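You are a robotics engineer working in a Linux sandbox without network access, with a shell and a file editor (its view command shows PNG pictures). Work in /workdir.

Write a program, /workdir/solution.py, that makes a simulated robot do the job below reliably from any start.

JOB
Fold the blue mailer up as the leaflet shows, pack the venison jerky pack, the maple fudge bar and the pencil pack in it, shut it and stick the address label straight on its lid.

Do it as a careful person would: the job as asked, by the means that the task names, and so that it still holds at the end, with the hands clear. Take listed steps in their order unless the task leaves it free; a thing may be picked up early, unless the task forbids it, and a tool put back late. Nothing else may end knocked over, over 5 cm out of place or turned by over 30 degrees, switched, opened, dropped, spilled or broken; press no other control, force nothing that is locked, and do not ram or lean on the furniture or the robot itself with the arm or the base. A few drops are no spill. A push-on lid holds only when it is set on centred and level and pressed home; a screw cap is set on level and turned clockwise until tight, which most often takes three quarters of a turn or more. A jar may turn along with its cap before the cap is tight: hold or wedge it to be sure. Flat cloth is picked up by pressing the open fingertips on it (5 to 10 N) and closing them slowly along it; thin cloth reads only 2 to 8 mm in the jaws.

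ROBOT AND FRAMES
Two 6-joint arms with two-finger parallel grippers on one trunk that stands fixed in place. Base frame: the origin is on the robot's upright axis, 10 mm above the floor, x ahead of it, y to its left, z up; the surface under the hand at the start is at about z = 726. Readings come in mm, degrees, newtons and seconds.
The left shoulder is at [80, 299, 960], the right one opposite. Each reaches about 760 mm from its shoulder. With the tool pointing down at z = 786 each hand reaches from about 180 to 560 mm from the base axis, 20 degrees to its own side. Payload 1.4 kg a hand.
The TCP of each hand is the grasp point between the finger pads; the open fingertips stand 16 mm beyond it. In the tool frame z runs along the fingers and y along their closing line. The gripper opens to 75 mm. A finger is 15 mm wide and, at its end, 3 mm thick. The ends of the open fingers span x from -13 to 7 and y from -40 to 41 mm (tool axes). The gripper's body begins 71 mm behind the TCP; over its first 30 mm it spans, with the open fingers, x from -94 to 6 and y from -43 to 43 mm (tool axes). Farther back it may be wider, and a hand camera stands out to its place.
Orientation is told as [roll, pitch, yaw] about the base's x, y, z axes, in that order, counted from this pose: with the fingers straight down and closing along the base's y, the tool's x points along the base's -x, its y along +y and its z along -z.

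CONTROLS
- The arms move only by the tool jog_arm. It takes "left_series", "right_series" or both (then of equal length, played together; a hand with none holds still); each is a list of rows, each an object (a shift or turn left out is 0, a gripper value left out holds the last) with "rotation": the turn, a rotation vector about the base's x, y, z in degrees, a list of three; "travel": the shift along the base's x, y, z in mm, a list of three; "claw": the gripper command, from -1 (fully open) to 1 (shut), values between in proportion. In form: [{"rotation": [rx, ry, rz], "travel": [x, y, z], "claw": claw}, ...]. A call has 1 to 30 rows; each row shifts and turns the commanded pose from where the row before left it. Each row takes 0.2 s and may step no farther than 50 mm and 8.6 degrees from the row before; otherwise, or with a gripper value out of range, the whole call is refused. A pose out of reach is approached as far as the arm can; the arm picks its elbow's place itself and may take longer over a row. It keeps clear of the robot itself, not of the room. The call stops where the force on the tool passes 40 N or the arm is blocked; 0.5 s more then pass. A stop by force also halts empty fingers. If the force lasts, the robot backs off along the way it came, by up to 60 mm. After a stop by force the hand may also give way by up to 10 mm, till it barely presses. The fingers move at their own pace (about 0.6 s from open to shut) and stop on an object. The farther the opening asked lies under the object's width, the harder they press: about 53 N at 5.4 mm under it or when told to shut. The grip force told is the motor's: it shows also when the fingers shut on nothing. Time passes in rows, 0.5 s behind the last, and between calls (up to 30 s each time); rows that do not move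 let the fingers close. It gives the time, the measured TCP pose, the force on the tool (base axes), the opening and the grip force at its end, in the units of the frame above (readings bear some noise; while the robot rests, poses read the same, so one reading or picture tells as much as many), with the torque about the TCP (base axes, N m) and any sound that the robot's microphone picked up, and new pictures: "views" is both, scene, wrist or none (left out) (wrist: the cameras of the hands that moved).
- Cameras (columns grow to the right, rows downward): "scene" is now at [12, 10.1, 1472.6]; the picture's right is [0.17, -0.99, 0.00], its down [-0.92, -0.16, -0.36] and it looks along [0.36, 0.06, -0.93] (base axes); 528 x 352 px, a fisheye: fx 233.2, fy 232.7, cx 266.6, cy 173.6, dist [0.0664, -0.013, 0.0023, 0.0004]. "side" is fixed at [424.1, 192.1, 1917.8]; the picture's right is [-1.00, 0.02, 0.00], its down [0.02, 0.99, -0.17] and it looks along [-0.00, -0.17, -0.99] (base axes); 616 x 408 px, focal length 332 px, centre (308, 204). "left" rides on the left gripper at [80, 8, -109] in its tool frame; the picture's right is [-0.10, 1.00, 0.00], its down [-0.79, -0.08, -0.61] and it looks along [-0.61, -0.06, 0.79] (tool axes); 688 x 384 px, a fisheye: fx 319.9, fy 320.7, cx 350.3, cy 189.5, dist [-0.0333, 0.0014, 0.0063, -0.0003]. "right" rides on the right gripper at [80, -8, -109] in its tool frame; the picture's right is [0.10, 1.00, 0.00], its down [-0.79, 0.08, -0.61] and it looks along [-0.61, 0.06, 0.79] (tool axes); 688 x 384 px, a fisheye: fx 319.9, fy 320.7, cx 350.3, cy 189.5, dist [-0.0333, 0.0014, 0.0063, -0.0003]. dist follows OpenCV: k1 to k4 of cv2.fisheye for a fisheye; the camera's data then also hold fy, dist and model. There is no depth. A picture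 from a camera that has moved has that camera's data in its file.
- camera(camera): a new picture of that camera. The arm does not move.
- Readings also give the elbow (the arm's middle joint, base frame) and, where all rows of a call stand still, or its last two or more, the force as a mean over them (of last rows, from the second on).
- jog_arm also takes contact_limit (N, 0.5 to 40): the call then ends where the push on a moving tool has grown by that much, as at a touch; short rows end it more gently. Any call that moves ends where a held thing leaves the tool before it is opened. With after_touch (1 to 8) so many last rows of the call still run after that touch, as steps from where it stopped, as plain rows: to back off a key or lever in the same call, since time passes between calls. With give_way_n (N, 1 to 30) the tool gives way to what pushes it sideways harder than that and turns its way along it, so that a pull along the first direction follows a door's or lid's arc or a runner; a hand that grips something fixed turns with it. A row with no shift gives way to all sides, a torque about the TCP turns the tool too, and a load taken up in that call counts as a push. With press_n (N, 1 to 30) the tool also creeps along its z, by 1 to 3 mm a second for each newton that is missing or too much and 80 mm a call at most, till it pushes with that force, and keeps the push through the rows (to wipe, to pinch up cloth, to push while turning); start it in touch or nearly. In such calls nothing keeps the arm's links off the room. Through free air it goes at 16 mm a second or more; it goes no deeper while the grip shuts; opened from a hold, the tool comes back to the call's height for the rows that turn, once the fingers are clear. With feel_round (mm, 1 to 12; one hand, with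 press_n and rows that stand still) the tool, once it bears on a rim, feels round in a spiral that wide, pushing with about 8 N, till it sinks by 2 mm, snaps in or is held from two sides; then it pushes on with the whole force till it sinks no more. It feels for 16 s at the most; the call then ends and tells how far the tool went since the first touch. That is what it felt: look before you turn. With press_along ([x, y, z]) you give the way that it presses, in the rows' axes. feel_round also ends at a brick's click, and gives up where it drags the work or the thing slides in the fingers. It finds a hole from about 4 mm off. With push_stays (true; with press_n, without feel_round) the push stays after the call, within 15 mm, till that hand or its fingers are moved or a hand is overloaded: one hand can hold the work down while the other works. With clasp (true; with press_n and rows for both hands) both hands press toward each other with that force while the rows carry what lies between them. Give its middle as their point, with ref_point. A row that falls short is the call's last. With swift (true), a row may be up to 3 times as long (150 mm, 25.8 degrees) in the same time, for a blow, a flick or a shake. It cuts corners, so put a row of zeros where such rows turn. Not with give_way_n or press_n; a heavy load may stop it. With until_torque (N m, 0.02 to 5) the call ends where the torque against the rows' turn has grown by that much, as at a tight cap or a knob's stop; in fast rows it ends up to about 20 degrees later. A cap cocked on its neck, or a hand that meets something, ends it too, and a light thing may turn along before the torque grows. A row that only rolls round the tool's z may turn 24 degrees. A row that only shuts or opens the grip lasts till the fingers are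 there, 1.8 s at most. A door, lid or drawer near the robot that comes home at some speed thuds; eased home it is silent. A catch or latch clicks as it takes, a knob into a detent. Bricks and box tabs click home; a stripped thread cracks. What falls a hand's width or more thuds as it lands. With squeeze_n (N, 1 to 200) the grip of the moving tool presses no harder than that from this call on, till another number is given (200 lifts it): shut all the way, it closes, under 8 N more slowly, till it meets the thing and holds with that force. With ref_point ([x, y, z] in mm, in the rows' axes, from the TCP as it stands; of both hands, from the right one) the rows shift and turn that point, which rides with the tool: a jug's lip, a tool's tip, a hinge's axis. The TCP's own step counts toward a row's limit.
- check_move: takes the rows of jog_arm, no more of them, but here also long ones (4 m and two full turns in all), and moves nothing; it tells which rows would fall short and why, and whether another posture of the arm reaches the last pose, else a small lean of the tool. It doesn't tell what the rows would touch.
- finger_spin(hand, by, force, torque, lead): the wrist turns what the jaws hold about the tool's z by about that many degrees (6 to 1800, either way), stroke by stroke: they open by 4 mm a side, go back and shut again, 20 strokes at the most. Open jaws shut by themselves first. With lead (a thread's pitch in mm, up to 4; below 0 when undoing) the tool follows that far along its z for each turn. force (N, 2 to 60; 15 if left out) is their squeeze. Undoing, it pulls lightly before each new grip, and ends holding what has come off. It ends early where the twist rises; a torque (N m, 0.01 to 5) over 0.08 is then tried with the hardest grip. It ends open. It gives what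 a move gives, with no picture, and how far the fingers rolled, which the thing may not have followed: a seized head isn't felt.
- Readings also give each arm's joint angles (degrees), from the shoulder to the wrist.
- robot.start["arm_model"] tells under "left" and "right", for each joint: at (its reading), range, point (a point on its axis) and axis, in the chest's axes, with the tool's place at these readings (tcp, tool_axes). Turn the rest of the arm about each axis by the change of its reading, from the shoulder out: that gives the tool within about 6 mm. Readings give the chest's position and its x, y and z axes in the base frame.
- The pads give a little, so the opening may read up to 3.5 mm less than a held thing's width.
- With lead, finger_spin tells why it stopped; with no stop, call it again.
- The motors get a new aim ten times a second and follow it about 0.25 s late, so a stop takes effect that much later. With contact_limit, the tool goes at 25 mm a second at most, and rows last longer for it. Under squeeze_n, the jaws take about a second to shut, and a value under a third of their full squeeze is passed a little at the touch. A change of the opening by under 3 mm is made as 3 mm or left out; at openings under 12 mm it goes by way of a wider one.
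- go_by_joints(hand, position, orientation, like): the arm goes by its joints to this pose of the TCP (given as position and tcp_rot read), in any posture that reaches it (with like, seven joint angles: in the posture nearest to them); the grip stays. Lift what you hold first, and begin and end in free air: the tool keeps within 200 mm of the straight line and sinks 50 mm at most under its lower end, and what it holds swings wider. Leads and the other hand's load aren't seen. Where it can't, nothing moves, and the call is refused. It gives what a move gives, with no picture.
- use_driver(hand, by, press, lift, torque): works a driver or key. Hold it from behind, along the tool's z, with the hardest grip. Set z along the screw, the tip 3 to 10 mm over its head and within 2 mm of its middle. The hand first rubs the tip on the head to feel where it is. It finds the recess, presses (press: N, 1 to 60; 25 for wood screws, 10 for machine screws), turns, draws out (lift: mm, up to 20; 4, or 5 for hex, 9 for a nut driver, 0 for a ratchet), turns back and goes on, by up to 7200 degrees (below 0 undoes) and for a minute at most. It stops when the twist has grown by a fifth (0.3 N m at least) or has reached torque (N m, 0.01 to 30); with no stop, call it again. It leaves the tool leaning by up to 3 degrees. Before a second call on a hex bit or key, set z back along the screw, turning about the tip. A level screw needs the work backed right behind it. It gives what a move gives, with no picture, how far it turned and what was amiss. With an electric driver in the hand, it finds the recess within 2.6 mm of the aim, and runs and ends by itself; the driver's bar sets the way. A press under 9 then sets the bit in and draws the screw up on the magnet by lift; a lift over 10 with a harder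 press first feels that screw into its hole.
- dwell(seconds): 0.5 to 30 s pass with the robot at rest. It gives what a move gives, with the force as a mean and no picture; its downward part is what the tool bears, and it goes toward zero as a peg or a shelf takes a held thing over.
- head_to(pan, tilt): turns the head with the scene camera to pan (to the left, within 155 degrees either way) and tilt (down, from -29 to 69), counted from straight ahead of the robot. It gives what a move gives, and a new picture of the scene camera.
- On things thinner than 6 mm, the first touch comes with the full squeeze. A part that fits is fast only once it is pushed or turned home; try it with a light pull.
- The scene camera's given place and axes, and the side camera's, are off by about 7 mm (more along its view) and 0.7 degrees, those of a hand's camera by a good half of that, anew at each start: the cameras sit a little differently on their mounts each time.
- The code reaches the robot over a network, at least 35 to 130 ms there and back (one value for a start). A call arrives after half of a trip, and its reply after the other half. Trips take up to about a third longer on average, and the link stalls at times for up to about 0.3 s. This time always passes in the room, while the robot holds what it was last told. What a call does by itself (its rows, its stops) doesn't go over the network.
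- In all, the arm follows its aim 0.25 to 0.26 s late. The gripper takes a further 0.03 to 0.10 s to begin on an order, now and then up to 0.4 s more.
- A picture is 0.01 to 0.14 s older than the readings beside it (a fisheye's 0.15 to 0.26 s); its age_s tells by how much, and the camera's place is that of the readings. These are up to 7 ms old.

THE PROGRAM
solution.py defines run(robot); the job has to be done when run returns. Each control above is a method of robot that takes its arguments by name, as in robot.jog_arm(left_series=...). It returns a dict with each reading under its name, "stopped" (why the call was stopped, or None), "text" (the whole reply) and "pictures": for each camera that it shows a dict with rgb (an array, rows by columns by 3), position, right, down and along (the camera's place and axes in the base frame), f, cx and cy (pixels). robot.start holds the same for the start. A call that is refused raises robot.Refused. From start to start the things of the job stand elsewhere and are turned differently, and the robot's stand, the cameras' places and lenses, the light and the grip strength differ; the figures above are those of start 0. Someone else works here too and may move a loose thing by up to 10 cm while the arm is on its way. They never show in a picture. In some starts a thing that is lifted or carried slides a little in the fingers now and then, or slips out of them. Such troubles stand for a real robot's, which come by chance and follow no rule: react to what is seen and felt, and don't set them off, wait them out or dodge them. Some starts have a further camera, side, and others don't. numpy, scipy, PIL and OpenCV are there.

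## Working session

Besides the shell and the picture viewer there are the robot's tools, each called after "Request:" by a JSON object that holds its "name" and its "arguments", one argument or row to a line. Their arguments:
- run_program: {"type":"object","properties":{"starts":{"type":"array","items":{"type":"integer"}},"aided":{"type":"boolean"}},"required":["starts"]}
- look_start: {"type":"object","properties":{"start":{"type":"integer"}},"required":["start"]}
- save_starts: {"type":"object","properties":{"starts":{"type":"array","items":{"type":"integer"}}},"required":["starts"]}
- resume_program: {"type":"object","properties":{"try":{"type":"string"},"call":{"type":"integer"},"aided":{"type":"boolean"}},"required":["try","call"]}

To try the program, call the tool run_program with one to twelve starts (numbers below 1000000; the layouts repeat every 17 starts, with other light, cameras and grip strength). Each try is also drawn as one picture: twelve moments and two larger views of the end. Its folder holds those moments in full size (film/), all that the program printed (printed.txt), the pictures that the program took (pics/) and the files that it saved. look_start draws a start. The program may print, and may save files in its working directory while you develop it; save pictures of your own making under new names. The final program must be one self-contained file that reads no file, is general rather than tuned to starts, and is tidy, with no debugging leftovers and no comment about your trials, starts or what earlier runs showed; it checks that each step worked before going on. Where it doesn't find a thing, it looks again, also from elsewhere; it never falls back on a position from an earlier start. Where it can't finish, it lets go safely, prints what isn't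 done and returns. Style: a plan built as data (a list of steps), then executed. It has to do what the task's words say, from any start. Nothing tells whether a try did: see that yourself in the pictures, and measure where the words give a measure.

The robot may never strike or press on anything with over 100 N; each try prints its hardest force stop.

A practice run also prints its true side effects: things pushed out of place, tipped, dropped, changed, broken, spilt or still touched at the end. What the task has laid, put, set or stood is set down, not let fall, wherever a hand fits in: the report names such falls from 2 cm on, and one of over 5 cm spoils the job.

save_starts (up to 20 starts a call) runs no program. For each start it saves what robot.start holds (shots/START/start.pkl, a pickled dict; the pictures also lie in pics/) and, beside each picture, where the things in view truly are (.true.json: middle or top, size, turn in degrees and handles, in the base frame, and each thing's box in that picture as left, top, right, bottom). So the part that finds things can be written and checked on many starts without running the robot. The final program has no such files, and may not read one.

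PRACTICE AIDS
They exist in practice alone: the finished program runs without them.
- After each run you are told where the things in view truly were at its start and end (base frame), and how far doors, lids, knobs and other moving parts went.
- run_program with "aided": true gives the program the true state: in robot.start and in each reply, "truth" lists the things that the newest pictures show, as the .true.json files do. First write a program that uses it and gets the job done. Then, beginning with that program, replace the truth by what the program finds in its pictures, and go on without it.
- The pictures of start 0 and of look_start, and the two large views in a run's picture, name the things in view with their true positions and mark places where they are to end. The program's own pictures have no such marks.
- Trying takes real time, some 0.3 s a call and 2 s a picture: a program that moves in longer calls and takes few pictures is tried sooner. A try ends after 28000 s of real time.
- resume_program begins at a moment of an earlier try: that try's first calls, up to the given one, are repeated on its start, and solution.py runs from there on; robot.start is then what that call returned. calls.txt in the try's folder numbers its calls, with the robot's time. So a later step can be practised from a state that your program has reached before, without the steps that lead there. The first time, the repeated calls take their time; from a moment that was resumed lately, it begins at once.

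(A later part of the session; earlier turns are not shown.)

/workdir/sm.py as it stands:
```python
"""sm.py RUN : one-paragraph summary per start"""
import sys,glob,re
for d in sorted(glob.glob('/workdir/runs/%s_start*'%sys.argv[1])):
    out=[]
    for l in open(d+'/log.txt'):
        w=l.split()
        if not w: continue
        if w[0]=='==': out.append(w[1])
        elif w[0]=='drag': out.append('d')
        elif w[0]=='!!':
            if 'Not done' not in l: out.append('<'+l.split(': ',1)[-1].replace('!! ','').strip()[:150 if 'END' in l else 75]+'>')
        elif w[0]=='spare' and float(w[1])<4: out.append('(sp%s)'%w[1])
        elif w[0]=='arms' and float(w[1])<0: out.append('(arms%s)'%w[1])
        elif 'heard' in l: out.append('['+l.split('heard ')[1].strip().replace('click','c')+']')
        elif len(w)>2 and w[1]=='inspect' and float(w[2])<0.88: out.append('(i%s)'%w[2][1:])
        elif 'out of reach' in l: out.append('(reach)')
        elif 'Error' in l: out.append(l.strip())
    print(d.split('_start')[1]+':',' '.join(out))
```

Request:
{"name": "run_program", "arguments": {
  "starts": [80,97,84,68,69,70,71,81,82,83],
  "aided": true
}}

```text
start 80: the program ran to its end; ended at 1029 s after 513 calls; force stops 0; side effects: none; picture: runs/083_start80/film.png
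truly, at the start (base frame, mm): blue mailer middle [262.0, -180.0, 735.0], turned -84.0 degrees; venison jerky pack middle [415.0, 198.0, 745.0], turned -14.0 degrees; blue mailer inside top [266.0, -179.0, 736.0], turned -84.0 degrees; maple fudge bar middle [437.0, 275.0, 745.0], turned -16.0 degrees; pencil pack middle [460.0, 352.0, 745.0], turned -18.0 degrees; address label middle [295.0, -488.0, 808.0], turned -96.0 degrees; blue mailer back wall middle [357.0, -169.0, 735.0], turned to -0.0 degrees (shut 90.0, open 0.0); blue mailer right back ear middle [369.0, -290.0, 735.0], turned to 0.0 degrees (shut 90.0, open 0.0); blue mailer lid middle [450.0, -158.0, 735.0], turned to -0.0 degrees (shut 90.0, open 0.0); blue mailer left back ear middle [342.0, -48.0, 735.0], turned to 0.0 degrees (shut 90.0, open 0.0); blue mailer right lid wing middle [463.0, -272.0, 735.0], turned to 0.0 degrees (shut 90.0, open 0.0); blue mailer right outer wall middle [277.0, -314.0, 735.0], turned to -0.0 degrees (shut 90.0, open 0.0); blue mailer left lid wing middle [437.0, -45.0, 735.0], turned to 0.0 degrees (shut 90.0, open 0.0); blue mailer left outer wall middle [247.0, -46.0, 735.0], turned to -0.0 degrees (shut 90.0, open 0.0); blue mailer right wall top middle [281.0, -353.0, 735.0], turned to 0.0 degrees (shut 90.0, open 0.0); blue mailer front wall middle [167.0, -190.0, 735.0], turned to 0.0 degrees (shut 90.0, open 0.0)
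truly, at the end (base frame, mm): blue mailer middle [425.0, -8.0, 735.0], turned -86.0 degrees; venison jerky pack middle [433.0, -10.0, 744.0], turned -86.0 degrees; blue mailer inside top [429.0, -7.0, 736.0], turned -86.0 degrees; maple fudge bar middle [432.0, -9.0, 760.0], turned -86.0 degrees; pencil pack middle [433.0, -10.0, 776.0], turned -87.0 degrees; address label middle [424.0, -34.0, 807.0], turned -87.0 degrees; treat tray middle [437.0, 275.0, 738.0], turned -16.0 degrees; label feeder middle [335.0, -492.0, 771.0], turned -96.0 degrees; blue mailer left wall top middle [418.0, 87.0, 808.0], turned to 89.9 degrees (shut 90.0, open 0.0); blue mailer right wall top middle [432.0, -103.0, 808.0], turned to 90.7 degrees (shut 90.0, open 0.0); blue mailer left outer wall middle [418.0, 91.0, 771.0], turned to 89.6 degrees (shut 90.0, open 0.0); blue mailer right front ear middle [399.0, -105.0, 770.0], turned to 89.5 degrees (shut 90.0, open 0.0); blue mailer right outer wall middle [432.0, -106.0, 771.0], turned to 89.6 degrees (shut 90.0, open 0.0); blue mailer left front ear middle [386.0, 85.0, 770.0], turned to 89.5 degrees (shut 90.0, open 0.0); blue mailer left lid wing middle [420.0, 80.0, 778.0], turned to 89.2 degrees (shut 90.0, open 0.0); blue mailer left inner wall middle [419.0, 84.0, 772.0], turned to 89.5 degrees (shut 90.0, open 0.0)
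truly, parts that move: blue mailer back wall turns from 90 (shut) to 0 (open) degrees: -0 at the start, -0 to 92 on the way, 90.9 at the end; blue mailer right back ear turns from 90 (shut) to 0 (open) degrees: 0 at the start, 0 to 146.2 on the way, 89.5 at the end; blue mailer lid turns from 90 (shut) to 0 (open) degrees: -0 at the start, -0.6 to 91.4 on the way, 91.4 at the end; blue mailer left back ear turns from 90 (shut) to 0 (open) degrees: 0 at the start, 0 to 145 on the way, 89.5 at the end; blue mailer right lid wing turns from 90 (shut) to 0 (open) degrees: 0 at the start, -0.4 to 90 on the way, 89.2 at the end; blue mailer right outer wall turns from 90 (shut) to 0 (open) degrees: -0 at the start, -0.2 to 90.3 on the way, 89.6 at the end; blue mailer left lid wing turns from 90 (shut) to 0 (open) degrees: 0 at the start, -1.5 to 92.5 on the way, 89.2 at the end; blue mailer left outer wall turns from 90 (shut) to 0 (open) degrees: -0 at the start, -0 to 90.3 on the way, 89.6 at the end

start 97: the program ran to its end; ended at 1292 s after 630 calls; force stops 1, the hardest at 41 N; side effects: none; picture: runs/083_start97/film.png
truly, at the start (base frame, mm): blue mailer middle [262.0, -180.0, 744.0], turned -84.0 degrees; venison jerky pack middle [415.0, 198.0, 755.0], turned -14.0 degrees; blue mailer inside top [266.0, -179.0, 746.0], turned -84.0 degrees; maple fudge bar middle [437.0, 275.0, 755.0], turned -16.0 degrees; pencil pack middle [460.0, 352.0, 755.0], turned -18.0 degrees; address label middle [295.0, -488.0, 818.0], turned -96.0 degrees; blue mailer back wall middle [357.0, -169.0, 744.0], turned to -0.0 degrees (shut 90.0, open 0.0); blue mailer lid middle [450.0, -158.0, 744.0], turned to -0.0 degrees (shut 90.0, open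 0.0); blue mailer right back ear middle [369.0, -290.0, 744.0], turned to 0.0 degrees (shut 90.0, open 0.0); blue mailer left inner wall middle [238.0, 33.0, 744.0], turned to 0.0 degrees (shut 90.0, open 0.0); blue mailer left wall top middle [242.0, -6.0, 744.0], turned to 0.0 degrees (shut 90.0, open 0.0); blue mailer left back ear middle [342.0, -48.0, 744.0], turned to 0.0 degrees (shut 90.0, open 0.0); blue mailer right lid wing middle [463.0, -272.0, 744.0], turned to 0.0 degrees (shut 90.0, open 0.0); blue mailer right outer wall middle [277.0, -314.0, 744.0], turned to -0.0 degrees (shut 90.0, open 0.0); blue mailer left lid wing middle [437.0, -45.0, 744.0], turned to 0.0 degrees (shut 90.0, open 0.0); blue mailer left outer wall middle [247.0, -46.0, 744.0], turned to -0.0 degrees (shut 90.0, open 0.0)
truly, at the end (base frame, mm): blue mailer middle [416.0, -16.0, 744.0], turned -86.0 degrees; venison jerky pack middle [423.0, -17.0, 754.0], turned -86.0 degrees; blue mailer inside top [420.0, -16.0, 746.0], turned -86.0 degrees; maple fudge bar middle [423.0, -19.0, 770.0], turned -87.0 degrees; pencil pack middle [422.0, -18.0, 786.0], turned -86.0 degrees; address label middle [416.0, -44.0, 817.0], turned -88.0 degrees; treat tray middle [437.0, 275.0, 747.0], turned -16.0 degrees; label feeder middle [335.0, -492.0, 780.0], turned -96.0 degrees; blue mailer left wall top middle [410.0, 79.0, 817.0], turned to 90.5 degrees (shut 90.0, open 0.0); blue mailer right wall top middle [423.0, -111.0, 817.0], turned to 90.7 degrees (shut 90.0, open 0.0); blue mailer right front ear middle [390.0, -113.0, 780.0], turned to 89.5 degrees (shut 90.0, open 0.0); blue mailer left outer wall middle [410.0, 82.0, 781.0], turned to 89.6 degrees (shut 90.0, open 0.0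); blue mailer right outer wall middle [423.0, -115.0, 781.0], turned to 89.6 degrees (shut 90.0, open 0.0); blue mailer left front ear middle [378.0, 76.0, 780.0], turned to 89.5 degrees (shut 90.0, open 0.0); blue mailer left lid wing middle [413.0, 71.0, 788.0], turned to 89.2 degrees (shut 90.0, open 0.0); blue mailer left inner wall middle [411.0, 75.0, 781.0], turned to 88.9 degrees (shut 90.0, open 0.0)
truly, parts that move: blue mailer back wall turns from 90 (shut) to 0 (open) degrees: -0 at the start, -0.2 to 92.1 on the way, 90.9 at the end; blue mailer lid turns from 90 (shut) to 0 (open) degrees: -0 at the start, -1.4 to 91.5 on the way, 91.4 at the end; blue mailer right back ear turns from 90 (shut) to 0 (open) degrees: 0 at the start, 0 to 148.2 on the way, 89.5 at the end; blue mailer left inner wall turns from 90 (shut) to 0 (open) degrees: 0 at the start, 0 to 110 on the way, 88.9 at the end; blue mailer left wall top turns from 90 (shut) to 0 (open) degrees: 0 at the start, 0 to 93.2 on the way, 90.5 at the end; blue mailer left back ear turns from 90 (shut) to 0 (open) degrees: 0 at the start, 0 to 145.1 on the way, 89.5 at the end; blue mailer right lid wing turns from 90 (shut) to 0 (open) degrees: 0 at the start, -0.6 to 91.5 on the way, 89.2 at the end; blue mailer right outer wall turns from 90 (shut) to 0 (open) degrees: -0 at the start, -0 to 90.3 on the way, 89.6 at the end

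start 84: the program ran to its end; ended at 981 s after 498 calls; force stops 1, the hardest at 44 N; side effects: none; picture: runs/083_start84/film.png
truly, at the start (base frame, mm): blue mailer middle [315.0, -19.0, 746.0], turned -73.0 degrees; venison jerky pack middle [536.0, 364.0, 757.0], turned 75.0 degrees; blue mailer inside top [319.0, -18.0, 748.0], turned -73.0 degrees; maple fudge bar middle [460.0, 387.0, 757.0], turned 73.0 degrees; pencil pack middle [383.0, 410.0, 757.0], turned 71.0 degrees; address label middle [352.0, -352.0, 820.0], turned -104.0 degrees; blue mailer front wall middle [224.0, -48.0, 746.0], turned to 0.0 degrees (shut 90.0, open 0.0); blue mailer right front ear middle [261.0, -163.0, 746.0], turned to -0.0 degrees (shut 90.0, open 0.0); blue mailer right outer wall middle [355.0, -148.0, 746.0], turned to -0.0 degrees (shut 90.0, open 0.0); blue mailer left front ear middle [189.0, 69.0, 746.0], turned to -0.0 degrees (shut 90.0, open 0.0); blue mailer back wall middle [406.0, 9.0, 746.0], turned to -0.0 degrees (shut 90.0, open 0.0); blue mailer left outer wall middle [275.0, 110.0, 746.0], turned to -0.0 degrees (shut 90.0, open 0.0); blue mailer right wall top middle [367.0, -186.0, 746.0], turned to 0.0 degrees (shut 90.0, open 0.0); blue mailer right back ear middle [441.0, -107.0, 746.0], turned to 0.0 degrees (shut 90.0, open 0.0); blue mailer left wall top middle [263.0, 148.0, 746.0], turned to 0.0 degrees (shut 90.0, open 0.0); blue mailer left back ear middle [369.0, 125.0, 746.0], turned to 0.0 degrees (shut 90.0, open 0.0)
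truly, at the end (base frame, mm): blue mailer middle [415.0, 23.0, 746.0], turned -86.0 degrees; venison jerky pack middle [420.0, 22.0, 756.0], turned -86.0 degrees; blue mailer inside top [419.0, 24.0, 748.0], turned -86.0 degrees; maple fudge bar middle [417.0, 22.0, 772.0], turned -86.0 degrees; pencil pack middle [419.0, 24.0, 788.0], turned -86.0 degrees; address label middle [415.0, -2.0, 819.0], turned -88.0 degrees; label feeder middle [391.0, -362.0, 782.0], turned -104.0 degrees; treat tray middle [468.0, 384.0, 749.0], turned 73.0 degrees; blue mailer left wall top middle [409.0, 118.0, 819.0], turned to 90.6 degrees (shut 90.0, open 0.0); blue mailer right wall top middle [421.0, -72.0, 819.0], turned to 92.5 degrees (shut 90.0, open 0.0); blue mailer left outer wall middle [409.0, 122.0, 783.0], turned to 89.6 degrees (shut 90.0, open 0.0); blue mailer right front ear middle [389.0, -74.0, 782.0], turned to 89.5 degrees (shut 90.0, open 0.0); blue mailer right outer wall middle [422.0, -75.0, 783.0], turned to 89.6 degrees (shut 90.0, open 0.0); blue mailer left front ear middle [376.0, 116.0, 782.0], turned to 89.5 degrees (shut 90.0, open 0.0); blue mailer left lid wing middle [411.0, 111.0, 790.0], turned to 89.2 degrees (shut 90.0, open 0.0); blue mailer left inner wall middle [409.0, 115.0, 783.0], turned to 88.9 degrees (shut 90.0, open 0.0)
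truly, parts that move: blue mailer front wall turns from 90 (shut) to 0 (open) degrees: 0 at the start, 0 to 147.3 on the way, 89.3 at the end; blue mailer right front ear turns from 90 (shut) to 0 (open) degrees: -0 at the start, -28 to 143.9 on the way, 89.5 at the end; blue mailer right outer wall turns from 90 (shut) to 0 (open) degrees: -0 at the start, -0.1 to 90.3 on the way, 89.6 at the end; blue mailer left front ear turns from 90 (shut) to 0 (open) degrees: -0 at the start, -28 to 143.4 on the way, 89.5 at the end; blue mailer back wall turns from 90 (shut) to 0 (open) degrees: -0 at the start, -0 to 92.3 on the way, 91 at the end; blue mailer left outer wall turns from 90 (shut) to 0 (open) degrees: -0 at the start, -0 to 90.3 on the way, 89.6 at the end; blue mailer right wall top turns from 90 (shut) to 0 (open) degrees: 0 at the start, 0 to 99.1 on the way, 92.5 at the end; blue mailer right back ear turns from 90 (shut) to 0 (open) degrees: 0 at the start, 0 to 149.4 on the way, 89.5 at the end

start 68: the program ran to its end; ended at 932 s after 458 calls; force stops 0; side effects: none; picture: runs/083_start68/film.png
truly, at the start (base frame, mm): blue mailer middle [344.0, 66.0, 739.0], turned -126.0 degrees; venison jerky pack middle [338.0, 408.0, 750.0], turned -72.0 degrees; blue mailer inside top [347.0, 64.0, 741.0], turned -126.0 degrees; maple fudge bar middle [415.0, 430.0, 750.0], turned -74.0 degrees; pencil pack middle [492.0, 452.0, 750.0], turned -76.0 degrees; address label middle [300.0, -380.0, 813.0], turned -94.0 degrees; blue mailer right front ear middle [196.0, 23.0, 739.0], turned to -0.0 degrees (shut 90.0, open 0.0); blue mailer right outer wall middle [265.0, -43.0, 739.0], turned to -0.0 degrees (shut 90.0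, open 0.0); blue mailer front wall middle [266.0, 122.0, 739.0], turned to 0.0 degrees (shut 90.0, open 0.0); blue mailer right wall top middle [241.0, -76.0, 739.0], turned to 0.0 degrees (shut 90.0, open 0.0); blue mailer right back ear middle [349.0, -87.0, 739.0], turned to 0.0 degrees (shut 90.0, open 0.0); blue mailer right inner wall middle [218.0, -107.0, 739.0], turned to 0.0 degrees (shut 90.0, open 0.0); blue mailer back wall middle [421.0, 10.0, 739.0], turned to -0.0 degrees (shut 90.0, open 0.0); blue mailer left front ear middle [338.0, 220.0, 739.0], turned to -0.0 degrees (shut 90.0, open 0.0); blue mailer left outer wall middle [422.0, 176.0, 739.0], turned to -0.0 degrees (shut 90.0, open 0.0); blue mailer right lid wing middle [430.0, -137.0, 739.0], turned to 0.0 degrees (shut 90.0, open 0.0)
truly, at the end (base frame, mm): blue mailer middle [416.0, -12.0, 739.0], turned -89.0 degrees; venison jerky pack middle [423.0, -8.0, 749.0], turned 91.0 degrees; maple fudge bar middle [422.0, -8.0, 765.0], turned 91.0 degrees; pencil pack middle [421.0, -7.0, 781.0], turned 90.0 degrees; address label middle [415.0, -35.0, 811.0], turned -90.0 degrees; label feeder middle [340.0, -383.0, 775.0], turned -94.0 degrees; treat tray middle [415.0, 430.0, 742.0], turned -74.0 degrees; blue mailer left wall top middle [414.0, 83.0, 812.0], turned to 91.3 degrees (shut 90.0, open 0.0); blue mailer right wall top middle [418.0, -107.0, 812.0], turned to 90.2 degrees (shut 90.0, open 0.0); blue mailer left outer wall middle [414.0, 87.0, 776.0], turned to 89.6 degrees (shut 90.0, open 0.0); blue mailer left front ear middle [381.0, 82.0, 775.0], turned to 89.5 degrees (shut 90.0, open 0.0); blue mailer right outer wall middle [418.0, -110.0, 776.0], turned to 89.6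 degrees (shut 90.0, open 0.0); blue mailer left lid wing middle [415.0, 76.0, 783.0], turned to 89.2 degrees (shut 90.0, open 0.0); blue mailer right front ear middle [385.0, -108.0, 775.0], turned to 89.5 degrees (shut 90.0, open 0.0); blue mailer left inner wall middle [414.0, 79.0, 776.0], turned to 88.1 degrees (shut 90.0, open 0.0); blue mailer left back ear middle [446.0, 84.0, 774.0], turned to 89.5 degrees (shut 90.0, open 0.0)
truly, parts that move: blue mailer right front ear turns from 90 (shut) to 0 (open) degrees: -0 at the start, -45 to 143.6 on the way, 89.5 at the end; blue mailer right outer wall turns from 90 (shut) to 0 (open) degrees: -0 at the start, -0 to 90.3 on the way, 89.6 at the end; blue mailer front wall turns from 90 (shut) to 0 (open) degrees: 0 at the start, 0 to 151.4 on the way, 89.4 at the end; blue mailer right wall top turns from 90 (shut) to 0 (open) degrees: 0 at the start, 0 to 98.8 on the way, 90.2 at the end; blue mailer right back ear turns from 90 (shut) to 0 (open) degrees: 0 at the start, 0 to 147.7 on the way, 89.5 at the end; blue mailer right inner wall turns from 90 (shut) to 0 (open) degrees: 0 at the start, 0 to 104.8 on the way, 89.3 at the end; blue mailer back wall turns from 90 (shut) to 0 (open) degrees: -0 at the start, -0.1 to 92.3 on the way, 90.9 at the end; blue mailer left front ear turns from 90 (shut) to 0 (open) degrees: -0 at the start, -45 to 143.7 on the way, 89.5 at the end

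start 69: the program ran to its end; ended at 1015 s after 515 calls; force stops 0; side effects: none; picture: runs/083_start69/film.png
truly, at the start (base frame, mm): blue mailer middle [377.0, -14.0, 730.0], turned -138.0 degrees; venison jerky pack middle [362.0, 382.0, 740.0], turned -142.0 degrees; blue mailer inside top [380.0, -17.0, 731.0], turned -138.0 degrees; maple fudge bar middle [410.0, 317.0, 740.0], turned -144.0 degrees; pencil pack middle [457.0, 253.0, 740.0], turned -146.0 degrees; address label middle [345.0, -442.0, 803.0], turned -89.0 degrees; blue mailer right outer wall middle [277.0, -105.0, 730.0], turned to -0.0 degrees (shut 90.0, open 0.0); blue mailer right back ear middle [351.0, -166.0, 730.0], turned to 0.0 degrees (shut 90.0, open 0.0); blue mailer right wall top middle [248.0, -132.0, 730.0], turned to 0.0 degrees (shut 90.0, open 0.0); blue mailer right inner wall middle [219.0, -158.0, 730.0], turned to 0.0 degrees (shut 90.0, open 0.0); blue mailer right front ear middle [224.0, -26.0, 730.0], turned to -0.0 degrees (shut 90.0, open 0.0); blue mailer back wall middle [441.0, -85.0, 730.0], turned to -0.0 degrees (shut 90.0, open 0.0); treat tray middle [410.0, 317.0, 733.0], turned -144.0 degrees; blue mailer left front ear middle [404.0, 137.0, 730.0], turned to -0.0 degrees (shut 90.0, open 0.0); blue mailer front wall middle [313.0, 56.0, 730.0], turned to 0.0 degrees (shut 90.0, open 0.0); blue mailer right lid wing middle [420.0, -231.0, 730.0], turned to 0.0 degrees (shut 90.0, open 0.0)
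truly, at the end (base frame, mm): blue mailer middle [422.0, -6.0, 730.0], turned -89.0 degrees; venison jerky pack middle [430.0, -5.0, 739.0], turned 91.0 degrees; blue mailer inside top [426.0, -6.0, 731.0], turned -89.0 degrees; maple fudge bar middle [427.0, -6.0, 755.0], turned 91.0 degrees; pencil pack middle [428.0, -8.0, 771.0], turned 90.0 degrees; address label middle [420.0, -33.0, 802.0], turned -89.0 degrees; treat tray middle [404.0, 321.0, 733.0], turned -146.0 degrees; label feeder middle [386.0, -442.0, 766.0], turned -89.0 degrees; blue mailer left wall top middle [420.0, 89.0, 803.0], turned to 90.5 degrees (shut 90.0, open 0.0); blue mailer right wall top middle [424.0, -101.0, 803.0], turned to 91.2 degrees (shut 90.0, open 0.0); blue mailer left outer wall middle [420.0, 92.0, 767.0], turned to 89.6 degrees (shut 90.0, open 0.0); blue mailer left front ear middle [387.0, 88.0, 765.0], turned to 89.5 degrees (shut 90.0, open 0.0); blue mailer right outer wall middle [424.0, -105.0, 767.0], turned to 89.6 degrees (shut 90.0, open 0.0); blue mailer right front ear middle [391.0, -102.0, 765.0], turned to 89.5 degrees (shut 90.0, open 0.0); blue mailer left lid wing middle [422.0, 81.0, 773.0], turned to 89.2 degrees (shut 90.0, open 0.0); blue mailer left inner wall middle [420.0, 85.0, 767.0], turned to 88.9 degrees (shut 90.0, open 0.0)
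truly, parts that move: blue mailer right outer wall turns from 90 (shut) to 0 (open) degrees: -0 at the start, -0.1 to 90.3 on the way, 89.6 at the end; blue mailer right back ear turns from 90 (shut) to 0 (open) degrees: 0 at the start, 0 to 146.1 on the way, 89.5 at the end; blue mailer right wall top turns from 90 (shut) to 0 (open) degrees: 0 at the start, 0 to 99.1 on the way, 91.2 at the end; blue mailer right inner wall turns from 90 (shut) to 0 (open) degrees: 0 at the start, 0 to 99.7 on the way, 88.3 at the end; blue mailer right front ear turns from 90 (shut) to 0 (open) degrees: -0 at the start, -24.6 to 143.7 on the way, 89.5 at the end; blue mailer back wall turns from 90 (shut) to 0 (open) degrees: -0 at the start, -0 to 92.3 on the way, 91 at the end; blue mailer left front ear turns from 90 (shut) to 0 (open) degrees: -0 at the start, -24.6 to 143.6 on the way, 89.5 at the end; blue mailer front wall turns from 90 (shut) to 0 (open) degrees: 0 at the start, 0 to 145.6 on the way, 89.3 at the end

start 70: the program ran to its end; ended at 1028 s after 522 calls; force stops 0; side effects: none; picture: runs/083_start70/film.png
truly, at the start (base frame, mm): blue mailer middle [453.0, -109.0, 742.0], turned -42.0 degrees; venison jerky pack middle [606.0, 253.0, 753.0], turned 99.0 degrees; blue mailer inside top [456.0, -106.0, 744.0], turned -42.0 degrees; maple fudge bar middle [527.0, 243.0, 753.0], turned 97.0 degrees; pencil pack middle [448.0, 234.0, 753.0], turned 95.0 degrees; address label middle [404.0, -452.0, 816.0], turned -102.0 degrees; label feeder middle [444.0, -460.0, 778.0], turned -102.0 degrees; blue mailer right front ear middle [479.0, -260.0, 742.0], turned to -0.0 degrees (shut 90.0, open 0.0); blue mailer front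 wall middle [389.0, -179.0, 742.0], turned to 0.0 degrees (shut 90.0, open 0.0); treat tray middle [527.0, 243.0, 745.0], turned 97.0 degrees; blue mailer left front ear middle [300.0, -96.0, 742.0], turned to -0.0 degrees (shut 90.0, open 0.0)
truly, at the end (base frame, mm): blue mailer middle [424.0, -27.0, 742.0], turned -91.0 degrees; venison jerky pack middle [434.0, -26.0, 752.0], turned 89.0 degrees; blue mailer inside top [428.0, -27.0, 744.0], turned -91.0 degrees; maple fudge bar middle [433.0, -27.0, 768.0], turned 89.0 degrees; pencil pack middle [435.0, -27.0, 784.0], turned -91.0 degrees; address label middle [422.0, -51.0, 815.0], turned -92.0 degrees; label feeder middle [444.0, -460.0, 778.0], turned -102.0 degrees; blue mailer left wall top middle [425.0, 68.0, 815.0], turned to 91.8 degrees (shut 90.0, open 0.0); treat tray middle [555.0, 240.0, 745.0], turned 104.0 degrees; blue mailer right wall top middle [423.0, -122.0, 815.0], turned to 90.2 degrees (shut 90.0, open 0.0); blue mailer left outer wall middle [425.0, 71.0, 779.0], turned to 89.6 degrees (shut 90.0, open 0.0); blue mailer left front ear middle [392.0, 69.0, 778.0], turned to 89.5 degrees (shut 90.0, open 0.0); blue mailer right outer wall middle [422.0, -126.0, 779.0], turned to 89.6 degrees (shut 90.0, open 0.0); blue mailer left lid wing middle [427.0, 60.0, 786.0], turned to 89.2 degrees (shut 90.0, open 0.0); blue mailer left inner wall middle [425.0, 64.0, 779.0], turned to 87.7 degrees (shut 90.0, open 0.0); blue mailer right front ear middle [390.0, -122.0, 778.0], turned to 89.5 degrees (shut 90.0, open 0.0)
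truly, parts that move: blue mailer right front ear turns from 90 (shut) to 0 (open) degrees: -0 at the start, -37.5 to 143.3 on the way, 89.5 at the end; blue mailer front wall turns from 90 (shut) to 0 (open) degrees: 0 at the start, 0 to 149.5 on the way, 89.4 at the end; blue mailer left front ear turns from 90 (shut) to 0 (open) degrees: -0 at the start, -37.5 to 143.8 on the way, 89.5 at the end; blue mailer left back ear turns from 90 (shut) to 0 (open) degrees: 0 at the start, 0 to 148.3 on the way, 89.5 at the end; blue mailer left outer wall turns from 90 (shut) to 0 (open) degrees: -0 at the start, -0 to 90.3 on the way, 89.6 at the end; blue mailer left wall top turns from 90 (shut) to 0 (open) degrees: 0 at the start, 0 to 94.9 on the way, 91.8 at the end; blue mailer left lid wing turns from 90 (shut) to 0 (open) degrees: 0 at the start, -2.4 to 91.2 on the way, 89.2 at the end; blue mailer left inner wall turns from 90 (shut) to 0 (open) degrees: 0 at the start, 0 to 111.7 on the way, 87.7 at the end

start 71: the program ran to its end; ended at 946 s after 483 calls; force stops 0; side effects: none; picture: runs/083_start71/film.png
truly, at the start (base frame, mm): blue mailer middle [375.0, 26.0, 745.0], turned -102.0 degrees; venison jerky pack middle [339.0, 407.0, 755.0], turned -55.0 degrees; blue mailer inside top [379.0, 25.0, 746.0], turned -102.0 degrees; maple fudge bar middle [406.0, 450.0, 755.0], turned -57.0 degrees; pencil pack middle [473.0, 494.0, 755.0], turned -59.0 degrees; address label middle [373.0, -387.0, 818.0], turned -59.0 degrees; blue mailer front wall middle [282.0, 47.0, 745.0], turned to 0.0 degrees (shut 90.0, open 0.0); blue mailer right front ear middle [257.0, -72.0, 745.0], turned to -0.0 degrees (shut 90.0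, open 0.0); blue mailer right outer wall middle [346.0, -106.0, 745.0], turned to -0.0 degrees (shut 90.0, open 0.0); blue mailer right wall top middle [337.0, -144.0, 745.0], turned to 0.0 degrees (shut 90.0, open 0.0); blue mailer right inner wall middle [329.0, -183.0, 745.0], turned to 0.0 degrees (shut 90.0, open 0.0); blue mailer left front ear middle [309.0, 165.0, 745.0], turned to -0.0 degrees (shut 90.0, open 0.0); blue mailer left inner wall middle [421.0, 235.0, 745.0], turned to 0.0 degrees (shut 90.0, open 0.0); blue mailer right back ear middle [441.0, -113.0, 745.0], turned to 0.0 degrees (shut 90.0, open 0.0); blue mailer left wall top middle [413.0, 197.0, 745.0], turned to 0.0 degrees (shut 90.0, open 0.0); blue mailer back wall middle [468.0, 6.0, 745.0], turned to -0.0 degrees (shut 90.0, open 0.0)
truly, at the end (base frame, mm): blue mailer middle [432.0, 31.0, 745.0], turned -77.0 degrees; venison jerky pack middle [439.0, 36.0, 754.0], turned 102.0 degrees; maple fudge bar middle [437.0, 34.0, 770.0], turned 102.0 degrees; pencil pack middle [438.0, 36.0, 786.0], turned 102.0 degrees; address label middle [436.0, 5.0, 817.0], turned -78.0 degrees; label feeder middle [407.0, -366.0, 781.0], turned -59.0 degrees; treat tray middle [406.0, 450.0, 748.0], turned -57.0 degrees; blue mailer left wall top middle [411.0, 124.0, 818.0], turned to 93.5 degrees (shut 90.0, open 0.0); blue mailer right wall top middle [453.0, -61.0, 818.0], turned to 90.9 degrees (shut 90.0, open 0.0); blue mailer left outer wall middle [410.0, 127.0, 782.0], turned to 89.7 degrees (shut 90.0, open 0.0); blue mailer left back ear middle [442.0, 131.0, 779.0], turned to 89.5 degrees (shut 90.0, open 0.0); blue mailer right front ear middle [421.0, -69.0, 780.0], turned to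 89.5 degrees (shut 90.0, open 0.0); blue mailer left lid wing middle [414.0, 117.0, 788.0], turned to 88.9 degrees (shut 90.0, open 0.0); blue mailer left inner wall middle [411.0, 121.0, 781.0], turned to 86.2 degrees (shut 90.0, open 0.0); blue mailer right outer wall middle [454.0, -65.0, 782.0], turned to 89.6 degrees (shut 90.0, open 0.0); blue mailer left front ear middle [379.0, 117.0, 780.0], turned to 89.5 degrees (shut 90.0, open 0.0)
truly, parts that move: blue mailer front wall turns from 90 (shut) to 0 (open) degrees: 0 at the start, 0 to 145.2 on the way, 89.3 at the end; blue mailer right front ear turns from 90 (shut) to 0 (open) degrees: -0 at the start, -23.7 to 143.5 on the way, 89.5 at the end; blue mailer right outer wall turns from 90 (shut) to 0 (open) degrees: -0 at the start, -0 to 90.3 on the way, 89.6 at the end; blue mailer right wall top turns from 90 (shut) to 0 (open) degrees: 0 at the start, 0 to 99.2 on the way, 90.9 at the end; blue mailer right inner wall turns from 90 (shut) to 0 (open) degrees: 0 at the start, 0 to 102.1 on the way, 88.5 at the end; blue mailer left front ear turns from 90 (shut) to 0 (open) degrees: -0 at the start, -23.7 to 143.8 on the way, 89.5 at the end; blue mailer left inner wall turns from 90 (shut) to 0 (open) degrees: 0 at the start, 0 to 110.4 on the way, 86.2 at the end; blue mailer right back ear turns from 90 (shut) to 0 (open) degrees: 0 at the start, 0 to 144 on the way, 89.5 at the end

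start 81: the program ran to its end; ended at 945 s after 471 calls; force stops 0; side effects: none; picture: runs/083_start81/film.png
truly, at the start (base frame, mm): blue mailer middle [439.0, -124.0, 733.0], turned -108.0 degrees; venison jerky pack middle [594.0, 281.0, 744.0], turned 102.0 degrees; blue mailer inside top [443.0, -125.0, 735.0], turned -108.0 degrees; maple fudge bar middle [515.0, 267.0, 744.0], turned 100.0 degrees; pencil pack middle [436.0, 253.0, 744.0], turned 98.0 degrees; address label middle [438.0, -474.0, 807.0], turned -105.0 degrees; blue mailer right front ear middle [312.0, -210.0, 733.0], turned to -0.0 degrees (shut 90.0, open 0.0); blue mailer front wall middle [348.0, -94.0, 733.0], turned to 0.0 degrees (shut 90.0, open 0.0); blue mailer right outer wall middle [397.0, -252.0, 733.0], turned to -0.0 degrees (shut 90.0, open 0.0); blue mailer right wall top middle [384.0, -290.0, 733.0], turned to 0.0 degrees (shut 90.0, open 0.0); blue mailer right inner wall middle [372.0, -327.0, 733.0], turned to 0.0 degrees (shut 90.0, open 0.0); blue mailer right back ear middle [490.0, -268.0, 733.0], turned to 0.0 degrees (shut 90.0, open 0.0); blue mailer back wall middle [530.0, -154.0, 733.0], turned to -0.0 degrees (shut 90.0, open 0.0); blue mailer left front ear middle [387.0, 21.0, 733.0], turned to -0.0 degrees (shut 90.0, open 0.0); blue mailer left outer wall middle [481.0, 5.0, 733.0], turned to -0.0 degrees (shut 90.0, open 0.0); blue mailer left back ear middle [566.0, -38.0, 733.0], turned to 0.0 degrees (shut 90.0, open 0.0)
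truly, at the end (base frame, mm): blue mailer middle [420.0, 26.0, 733.0], turned -85.0 degrees; venison jerky pack middle [428.0, 28.0, 743.0], turned 94.0 degrees; blue mailer inside top [424.0, 27.0, 735.0], turned -85.0 degrees; maple fudge bar middle [426.0, 29.0, 759.0], turned -85.0 degrees; pencil pack middle [426.0, 29.0, 775.0], turned -86.0 degrees; address label middle [415.0, -2.0, 805.0], turned -86.0 degrees; treat tray middle [514.0, 274.0, 736.0], turned 97.0 degrees; blue mailer left wall top middle [412.0, 121.0, 806.0], turned to 91.4 degrees (shut 90.0, open 0.0); label feeder middle [477.0, -485.0, 769.0], turned -105.0 degrees; blue mailer right wall top middle [428.0, -68.0, 806.0], turned to 90.3 degrees (shut 90.0, open 0.0); blue mailer right front ear middle [395.0, -71.0, 769.0], turned to 89.5 degrees (shut 90.0, open 0.0); blue mailer left outer wall middle [412.0, 125.0, 770.0], turned to 89.6 degrees (shut 90.0, open 0.0); blue mailer right outer wall middle [428.0, -72.0, 770.0], turned to 89.6 degrees (shut 90.0, open 0.0); blue mailer left lid wing middle [414.0, 114.0, 777.0], turned to 89.2 degrees (shut 90.0, open 0.0); blue mailer left front ear middle [379.0, 119.0, 769.0], turned to 89.5 degrees (shut 90.0, open 0.0); blue mailer left back ear middle [444.0, 124.0, 768.0], turned to 89.5 degrees (shut 90.0, open 0.0)
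truly, parts that move: blue mailer right front ear turns from 90 (shut) to 0 (open) degrees: -0 at the start, -45 to 143.4 on the way, 89.5 at the end; blue mailer front wall turns from 90 (shut) to 0 (open) degrees: 0 at the start, 0 to 151.4 on the way, 89.4 at the end; blue mailer right outer wall turns from 90 (shut) to 0 (open) degrees: -0 at the start, -0.1 to 90.3 on the way, 89.6 at the end; blue mailer right wall top turns from 90 (shut) to 0 (open) degrees: 0 at the start, 0 to 99 on the way, 90.3 at the end; blue mailer right inner wall turns from 90 (shut) to 0 (open) degrees: 0 at the start, 0 to 105.2 on the way, 89.2 at the end; blue mailer right back ear turns from 90 (shut) to 0 (open) degrees: 0 at the start, 0 to 149.1 on the way, 89.5 at the end; blue mailer back wall turns from 90 (shut) to 0 (open) degrees: -0 at the start, -0 to 92.3 on the way, 90.9 at the end; blue mailer left front ear turns from 90 (shut) to 0 (open) degrees: -0 at the start, -45 to 143.7 on the way, 89.5 at the end

start 82: the program ran to its end; ended at 935 s after 467 calls; force stops 0; side effects: none; picture: runs/083_start82/film.png
truly, at the start (base frame, mm): blue mailer middle [354.0, -22.0, 736.0], turned -56.0 degrees; venison jerky pack middle [442.0, 288.0, 746.0], turned 19.0 degrees; blue mailer inside top [357.0, -20.0, 737.0], turned -56.0 degrees; maple fudge bar middle [419.0, 365.0, 746.0], turned 17.0 degrees; pencil pack middle [396.0, 442.0, 746.0], turned 15.0 degrees; address label middle [332.0, -450.0, 810.0], turned -92.0 degrees; label feeder middle [373.0, -451.0, 772.0], turned -92.0 degrees; blue mailer left back ear middle [364.0, 131.0, 736.0], turned to 0.0 degrees (shut 90.0, open 0.0); blue mailer left inner wall middle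 [235.0, 156.0, 736.0], turned to 0.0 degrees (shut 90.0, open 0.0); blue mailer left wall top middle [256.0, 123.0, 736.0], turned to 0.0 degrees (shut 90.0, open 0.0); blue mailer left lid wing middle [447.0, 178.0, 736.0], turned to 0.0 degrees (shut 90.0, open 0.0); blue mailer left outer wall middle [279.0, 90.0, 736.0], turned to -0.0 degrees (shut 90.0, open 0.0); treat tray middle [419.0, 365.0, 739.0], turned 17.0 degrees; blue mailer back wall middle [433.0, 31.0, 736.0], turned to -0.0 degrees (shut 90.0, open 0.0); blue mailer lid middle [511.0, 83.0, 736.0], turned to -0.0 degrees (shut 90.0, open 0.0); blue mailer left front ear middle [208.0, 27.0, 736.0], turned to -0.0 degrees (shut 90.0, open 0.0)
truly, at the end (base frame, mm): blue mailer middle [414.0, -18.0, 736.0], turned -87.0 degrees; venison jerky pack middle [423.0, -16.0, 745.0], turned -88.0 degrees; blue mailer inside top [418.0, -18.0, 737.0], turned -87.0 degrees; maple fudge bar middle [420.0, -20.0, 761.0], turned -88.0 degrees; pencil pack middle [420.0, -19.0, 777.0], turned -88.0 degrees; address label middle [413.0, -45.0, 808.0], turned -87.0 degrees; label feeder middle [373.0, -451.0, 772.0], turned -92.0 degrees; treat tray middle [419.0, 365.0, 739.0], turned 17.0 degrees; blue mailer left wall top middle [409.0, 77.0, 809.0], turned to 89.8 degrees (shut 90.0, open 0.0); blue mailer right wall top middle [419.0, -114.0, 809.0], turned to 90.7 degrees (shut 90.0, open 0.0); blue mailer right outer wall middle [419.0, -117.0, 773.0], turned to 89.6 degrees (shut 90.0, open 0.0); blue mailer right front ear middle [386.0, -115.0, 771.0], turned to 89.5 degrees (shut 90.0, open 0.0); blue mailer left outer wall middle [408.0, 80.0, 773.0], turned to 89.6 degrees (shut 90.0, open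 0.0); blue mailer left front ear middle [376.0, 75.0, 771.0], turned to 89.5 degrees (shut 90.0, open 0.0); blue mailer right lid wing middle [420.0, -106.0, 779.0], turned to 89.2 degrees (shut 90.0, open 0.0); blue mailer left lid wing middle [411.0, 69.0, 779.0], turned to 89.2 degrees (shut 90.0, open 0.0)
truly, parts that move: blue mailer left back ear turns from 90 (shut) to 0 (open) degrees: 0 at the start, 0 to 145.7 on the way, 89.5 at the end; blue mailer left inner wall turns from 90 (shut) to 0 (open) degrees: 0 at the start, 0 to 110.5 on the way, 89.7 at the end; blue mailer left wall top turns from 90 (shut) to 0 (open) degrees: 0 at the start, 0 to 93 on the way, 89.8 at the end; blue mailer left lid wing turns from 90 (shut) to 0 (open) degrees: 0 at the start, -2.5 to 90.9 on the way, 89.2 at the end; blue mailer left outer wall turns from 90 (shut) to 0 (open) degrees: -0 at the start, -0.1 to 90.3 on the way, 89.6 at the end; blue mailer back wall turns from 90 (shut) to 0 (open) degrees: -0 at the start, -0.1 to 92.3 on the way, 91 at the end; blue mailer lid turns from 90 (shut) to 0 (open) degrees: -0 at the start, -2 to 91.5 on the way, 91.4 at the end; blue mailer left front ear turns from 90 (shut) to 0 (open) degrees: -0 at the start, -39.8 to 144 on the way, 89.5 at the end

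start 83: the program ran to its end; ended at 893 s after 451 calls; force stops 0; side effects: none; picture: runs/083_start83/film.png
truly, at the start (base frame, mm): blue mailer middle [423.0, -10.0, 729.0], turned -82.0 degrees; venison jerky pack middle [531.0, 293.0, 739.0], turned -62.0 degrees; blue mailer inside top [427.0, -9.0, 730.0], turned -82.0 degrees; maple fudge bar middle [603.0, 328.0, 739.0], turned -64.0 degrees; pencil pack middle [675.0, 363.0, 739.0], turned -66.0 degrees; address label middle [422.0, -466.0, 802.0], turned -98.0 degrees; blue mailer right front ear middle [347.0, -143.0, 729.0], turned to -0.0 degrees (shut 90.0, open 0.0); blue mailer front wall middle [329.0, -23.0, 729.0], turned to 0.0 degrees (shut 90.0, open 0.0); blue mailer right outer wall middle [442.0, -143.0, 729.0], turned to -0.0 degrees (shut 90.0, open 0.0); blue mailer right wall top middle [447.0, -183.0, 729.0], turned to 0.0 degrees (shut 90.0, open 0.0); blue mailer right inner wall middle [453.0, -222.0, 729.0], turned to 0.0 degrees (shut 90.0, open 0.0); blue mailer left front ear middle [313.0, 98.0, 729.0], turned to -0.0 degrees (shut 90.0, open 0.0); blue mailer right back ear middle [533.0, -117.0, 729.0], turned to 0.0 degrees (shut 90.0, open 0.0); blue mailer back wall middle [518.0, 4.0, 729.0], turned to -0.0 degrees (shut 90.0, open 0.0); blue mailer left outer wall middle [404.0, 124.0, 729.0], turned to -0.0 degrees (shut 90.0, open 0.0); blue mailer left wall top middle [399.0, 164.0, 729.0], turned to 0.0 degrees (shut 90.0, open 0.0)
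truly, at the end (base frame, mm): blue mailer middle [425.0, -8.0, 729.0], turned -87.0 degrees; venison jerky pack middle [433.0, -7.0, 738.0], turned -87.0 degrees; blue mailer inside top [429.0, -8.0, 730.0], turned -87.0 degrees; maple fudge bar middle [433.0, -9.0, 754.0], turned -88.0 degrees; pencil pack middle [432.0, -5.0, 770.0], turned -87.0 degrees; address label middle [422.0, -32.0, 801.0], turned -88.0 degrees; label feeder middle [462.0, -472.0, 765.0], turned -98.0 degrees; blue mailer left wall top middle [420.0, 87.0, 802.0], turned to 91.5 degrees (shut 90.0, open 0.0); blue mailer right wall top middle [429.0, -103.0, 802.0], turned to 92.2 degrees (shut 90.0, open 0.0); blue mailer left outer wall middle [420.0, 90.0, 765.0], turned to 89.6 degrees (shut 90.0, open 0.0); blue mailer left front ear middle [388.0, 85.0, 764.0], turned to 89.5 degrees (shut 90.0, open 0.0); blue mailer right outer wall middle [429.0, -107.0, 765.0], turned to 89.6 degrees (shut 90.0, open 0.0); blue mailer right front ear middle [396.0, -105.0, 764.0], turned to 89.5 degrees (shut 90.0, open 0.0); blue mailer left lid wing middle [422.0, 79.0, 772.0], turned to 89.1 degrees (shut 90.0, open 0.0); blue mailer left inner wall middle [421.0, 83.0, 766.0], turned to 88.0 degrees (shut 90.0, open 0.0); blue mailer left back ear middle [452.0, 88.0, 763.0], turned to 89.5 degrees (shut 90.0, open 0.0)
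truly, parts that move: blue mailer right front ear turns from 90 (shut) to 0 (open) degrees: -0 at the start, -34.7 to 144.1 on the way, 89.5 at the end; blue mailer front wall turns from 90 (shut) to 0 (open) degrees: 0 at the start, 0 to 148.9 on the way, 89.3 at the end; blue mailer right outer wall turns from 90 (shut) to 0 (open) degrees: -0 at the start, -0 to 90.3 on the way, 89.6 at the end; blue mailer right wall top turns from 90 (shut) to 0 (open) degrees: 0 at the start, 0 to 99.1 on the way, 92.2 at the end; blue mailer right inner wall turns from 90 (shut) to 0 (open) degrees: 0 at the start, 0 to 104.7 on the way, 87.3 at the end; blue mailer left front ear turns from 90 (shut) to 0 (open) degrees: -0 at the start, -34.7 to 143.7 on the way, 89.5 at the end; blue mailer right back ear turns from 90 (shut) to 0 (open) degrees: 0 at the start, 0 to 146.7 on the way, 89.5 at the end; blue mailer back wall turns from 90 (shut) to 0 (open) degrees: -0 at the start, -0 to 92.3 on the way, 91 at the end
```

```bash
cd /workdir && cp -r src /tmp/src_083 2>/dev/null; python3 sm.py 083; ls; wc -l src/*.py
```

```text
68: 0 1 2 3 d 4 5 6 7 8 9 d [c, c] 11 [c, c] 13 14 15 16 d 17 18 19 21 <END t932 clicks 2 ven[-3, 7, 10] y0 t0 map[-3, 6, 26] y0 t0 pen[-4, 5, 42] y-1 t0 add[22, -1, 72] y-1 t2>
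69: 0 1 2 2 3 d d d (sp2) 4 5 6 7 8 9 d [c, c] 11 d [c, c] 13 14 15 16 d 17 18 19 21 <END t1015 clicks 2 ven[0, 8, 9] y0 t0 map[0, 4, 25] y0 t0 pen[2, 5, 41] y-1 t0 add[26, -2, 72] y0 t2>
70: 0 1 d 2 3 4 d 5 6 7 d 8 9 d [c, c] 11 d [c, c] 13 <the venison jerky pack is not where it was> 13 14 <the maple fudge bar is not where it was> 14 15 16 d 17 18 19 21 <END t1028 clicks 2 ven[-1, 9, 10] y0 t0 map[0, 8, 26] y0 t0 pen[0, 10, 42] y0 t0 add[24, -1, 73] y-1 t2>
71: 0 1 1 2 3 d 4 5 6 7 8 9 [c, c] 11 [c, c] 13 14 15 16 d 17 18 19 21 d <END t946 clicks 2 ven[-3, 7, 9] y-1 t0 map[-1, 5, 25] y-1 t0 pen[-3, 6, 41] y-1 t0 add[26, -1, 72] y-1 t2>
80: 0 1 d 2 d 3 d 4 d 5 6 7 8 9 d [c, c] 11 d [c, c] 13 14 15 16 d 17 18 19 21 <END t1029 clicks 2 ven[2, 7, 9] y0 t0 map[1, 6, 25] y0 t0 pen[2, 7, 41] y-1 t0 add[25, -2, 72] y-1 t2>
81: 0 1 2 d 3 4 5 6 7 d 8 9 d [c, c] 11 [c, c] 13 14 15 16 d 17 18 19 21 <END t944 clicks 2 ven[-1, 8, 10] y-1 t0 map[-2, 6, 26] y0 t0 pen[-2, 6, 42] y-1 t0 add[27, -7, 72] y-1 t2>
82: 0 1 2 3 4 d 5 6 7 8 9 d [c, c] 11 d [c, c] 13 14 15 16 d 17 18 19 21 <END t935 clicks 2 ven[-1, 9, 9] y-1 t0 map[2, 5, 25] y-1 t0 pen[1, 5, 41] y-1 t0 add[26, -2, 72] y0 t2>
83: 0 1 2 3 4 d 5 6 7 8 9 [c, c] 11 [c, c] 13 14 15 15 16 17 18 19 21 <END t892 clicks 2 ven[0, 8, 9] y0 t0 map[1, 7, 25] y-1 t0 pen[-2, 7, 41] y0 t0 add[23, -4, 72] y-1 t2>
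84: 0 1 d 2 3 4 d 5 6 7 7 8 9 d [c, c] 11 <stopped in row 7 (right hand): the force on the tool passed its limit at 44> <settle right 299 [4.8 4.6 6. ]> 12 [c, c] 13 14 15 <settle left 366 [ 7.  -0.1  5.5]> 16 d 17 18 19 21 <END t981 clicks 2 ven[1, 4, 10] y0 t0 map[1, 1, 26] y0 t0 pen[0, 4, 42] y0 t0 add[24, -1, 73] y-2 t2>
97: 0 1 d d 2 2 2 2 2 3 d d 4 d 5 5 <stopped in row 7 (right hand): the force on the tool passed its limit at 41> 5 <settle right 316 [6.7 1.8 4.2]> 6 7 8 9 d [c, c] 11 d [c, c] 13 14 15 16 d 17 18 19 21 <END t1292 clicks 2 ven[1, 6, 10] y0 t0 map[3, 6, 26] y-1 t0 pen[2, 5, 42] y0 t0 add[27, -1, 73] y-2 t2>
__pycache__
all.sh
cal.pkl
clut.py
dry.py
ed.py
exp
fake.py
fit0.py
fit1.py
fit2.py
fit3.py
fitc.py
fitc0.py
fitk.py
hand.py
kin.py
lab.py
lay.py
lg.sh
mk.py
mk.sh
mont.py
pics
reach.py
res.sh
runs
shots
show.py
sl.py
sm.py
solution.py
sr.py
src
st.py
start0
t0.py
t1.py
t2.py
t3.py
t4.py
t5.py
t6.py
t7.py
t8.py
t9.py
t9b.py
tp.py
tp2.py
tq.py
v
v_.py
vis0.py
zoom.py
   318 src/a_geom.py
   347 src/b_see.py
   289 src/c_move.py
   151 src/d_things.py
   467 src/e_job.py
   510 src/f_plan.py
   114 src/z_dev.py
  2196 total
```

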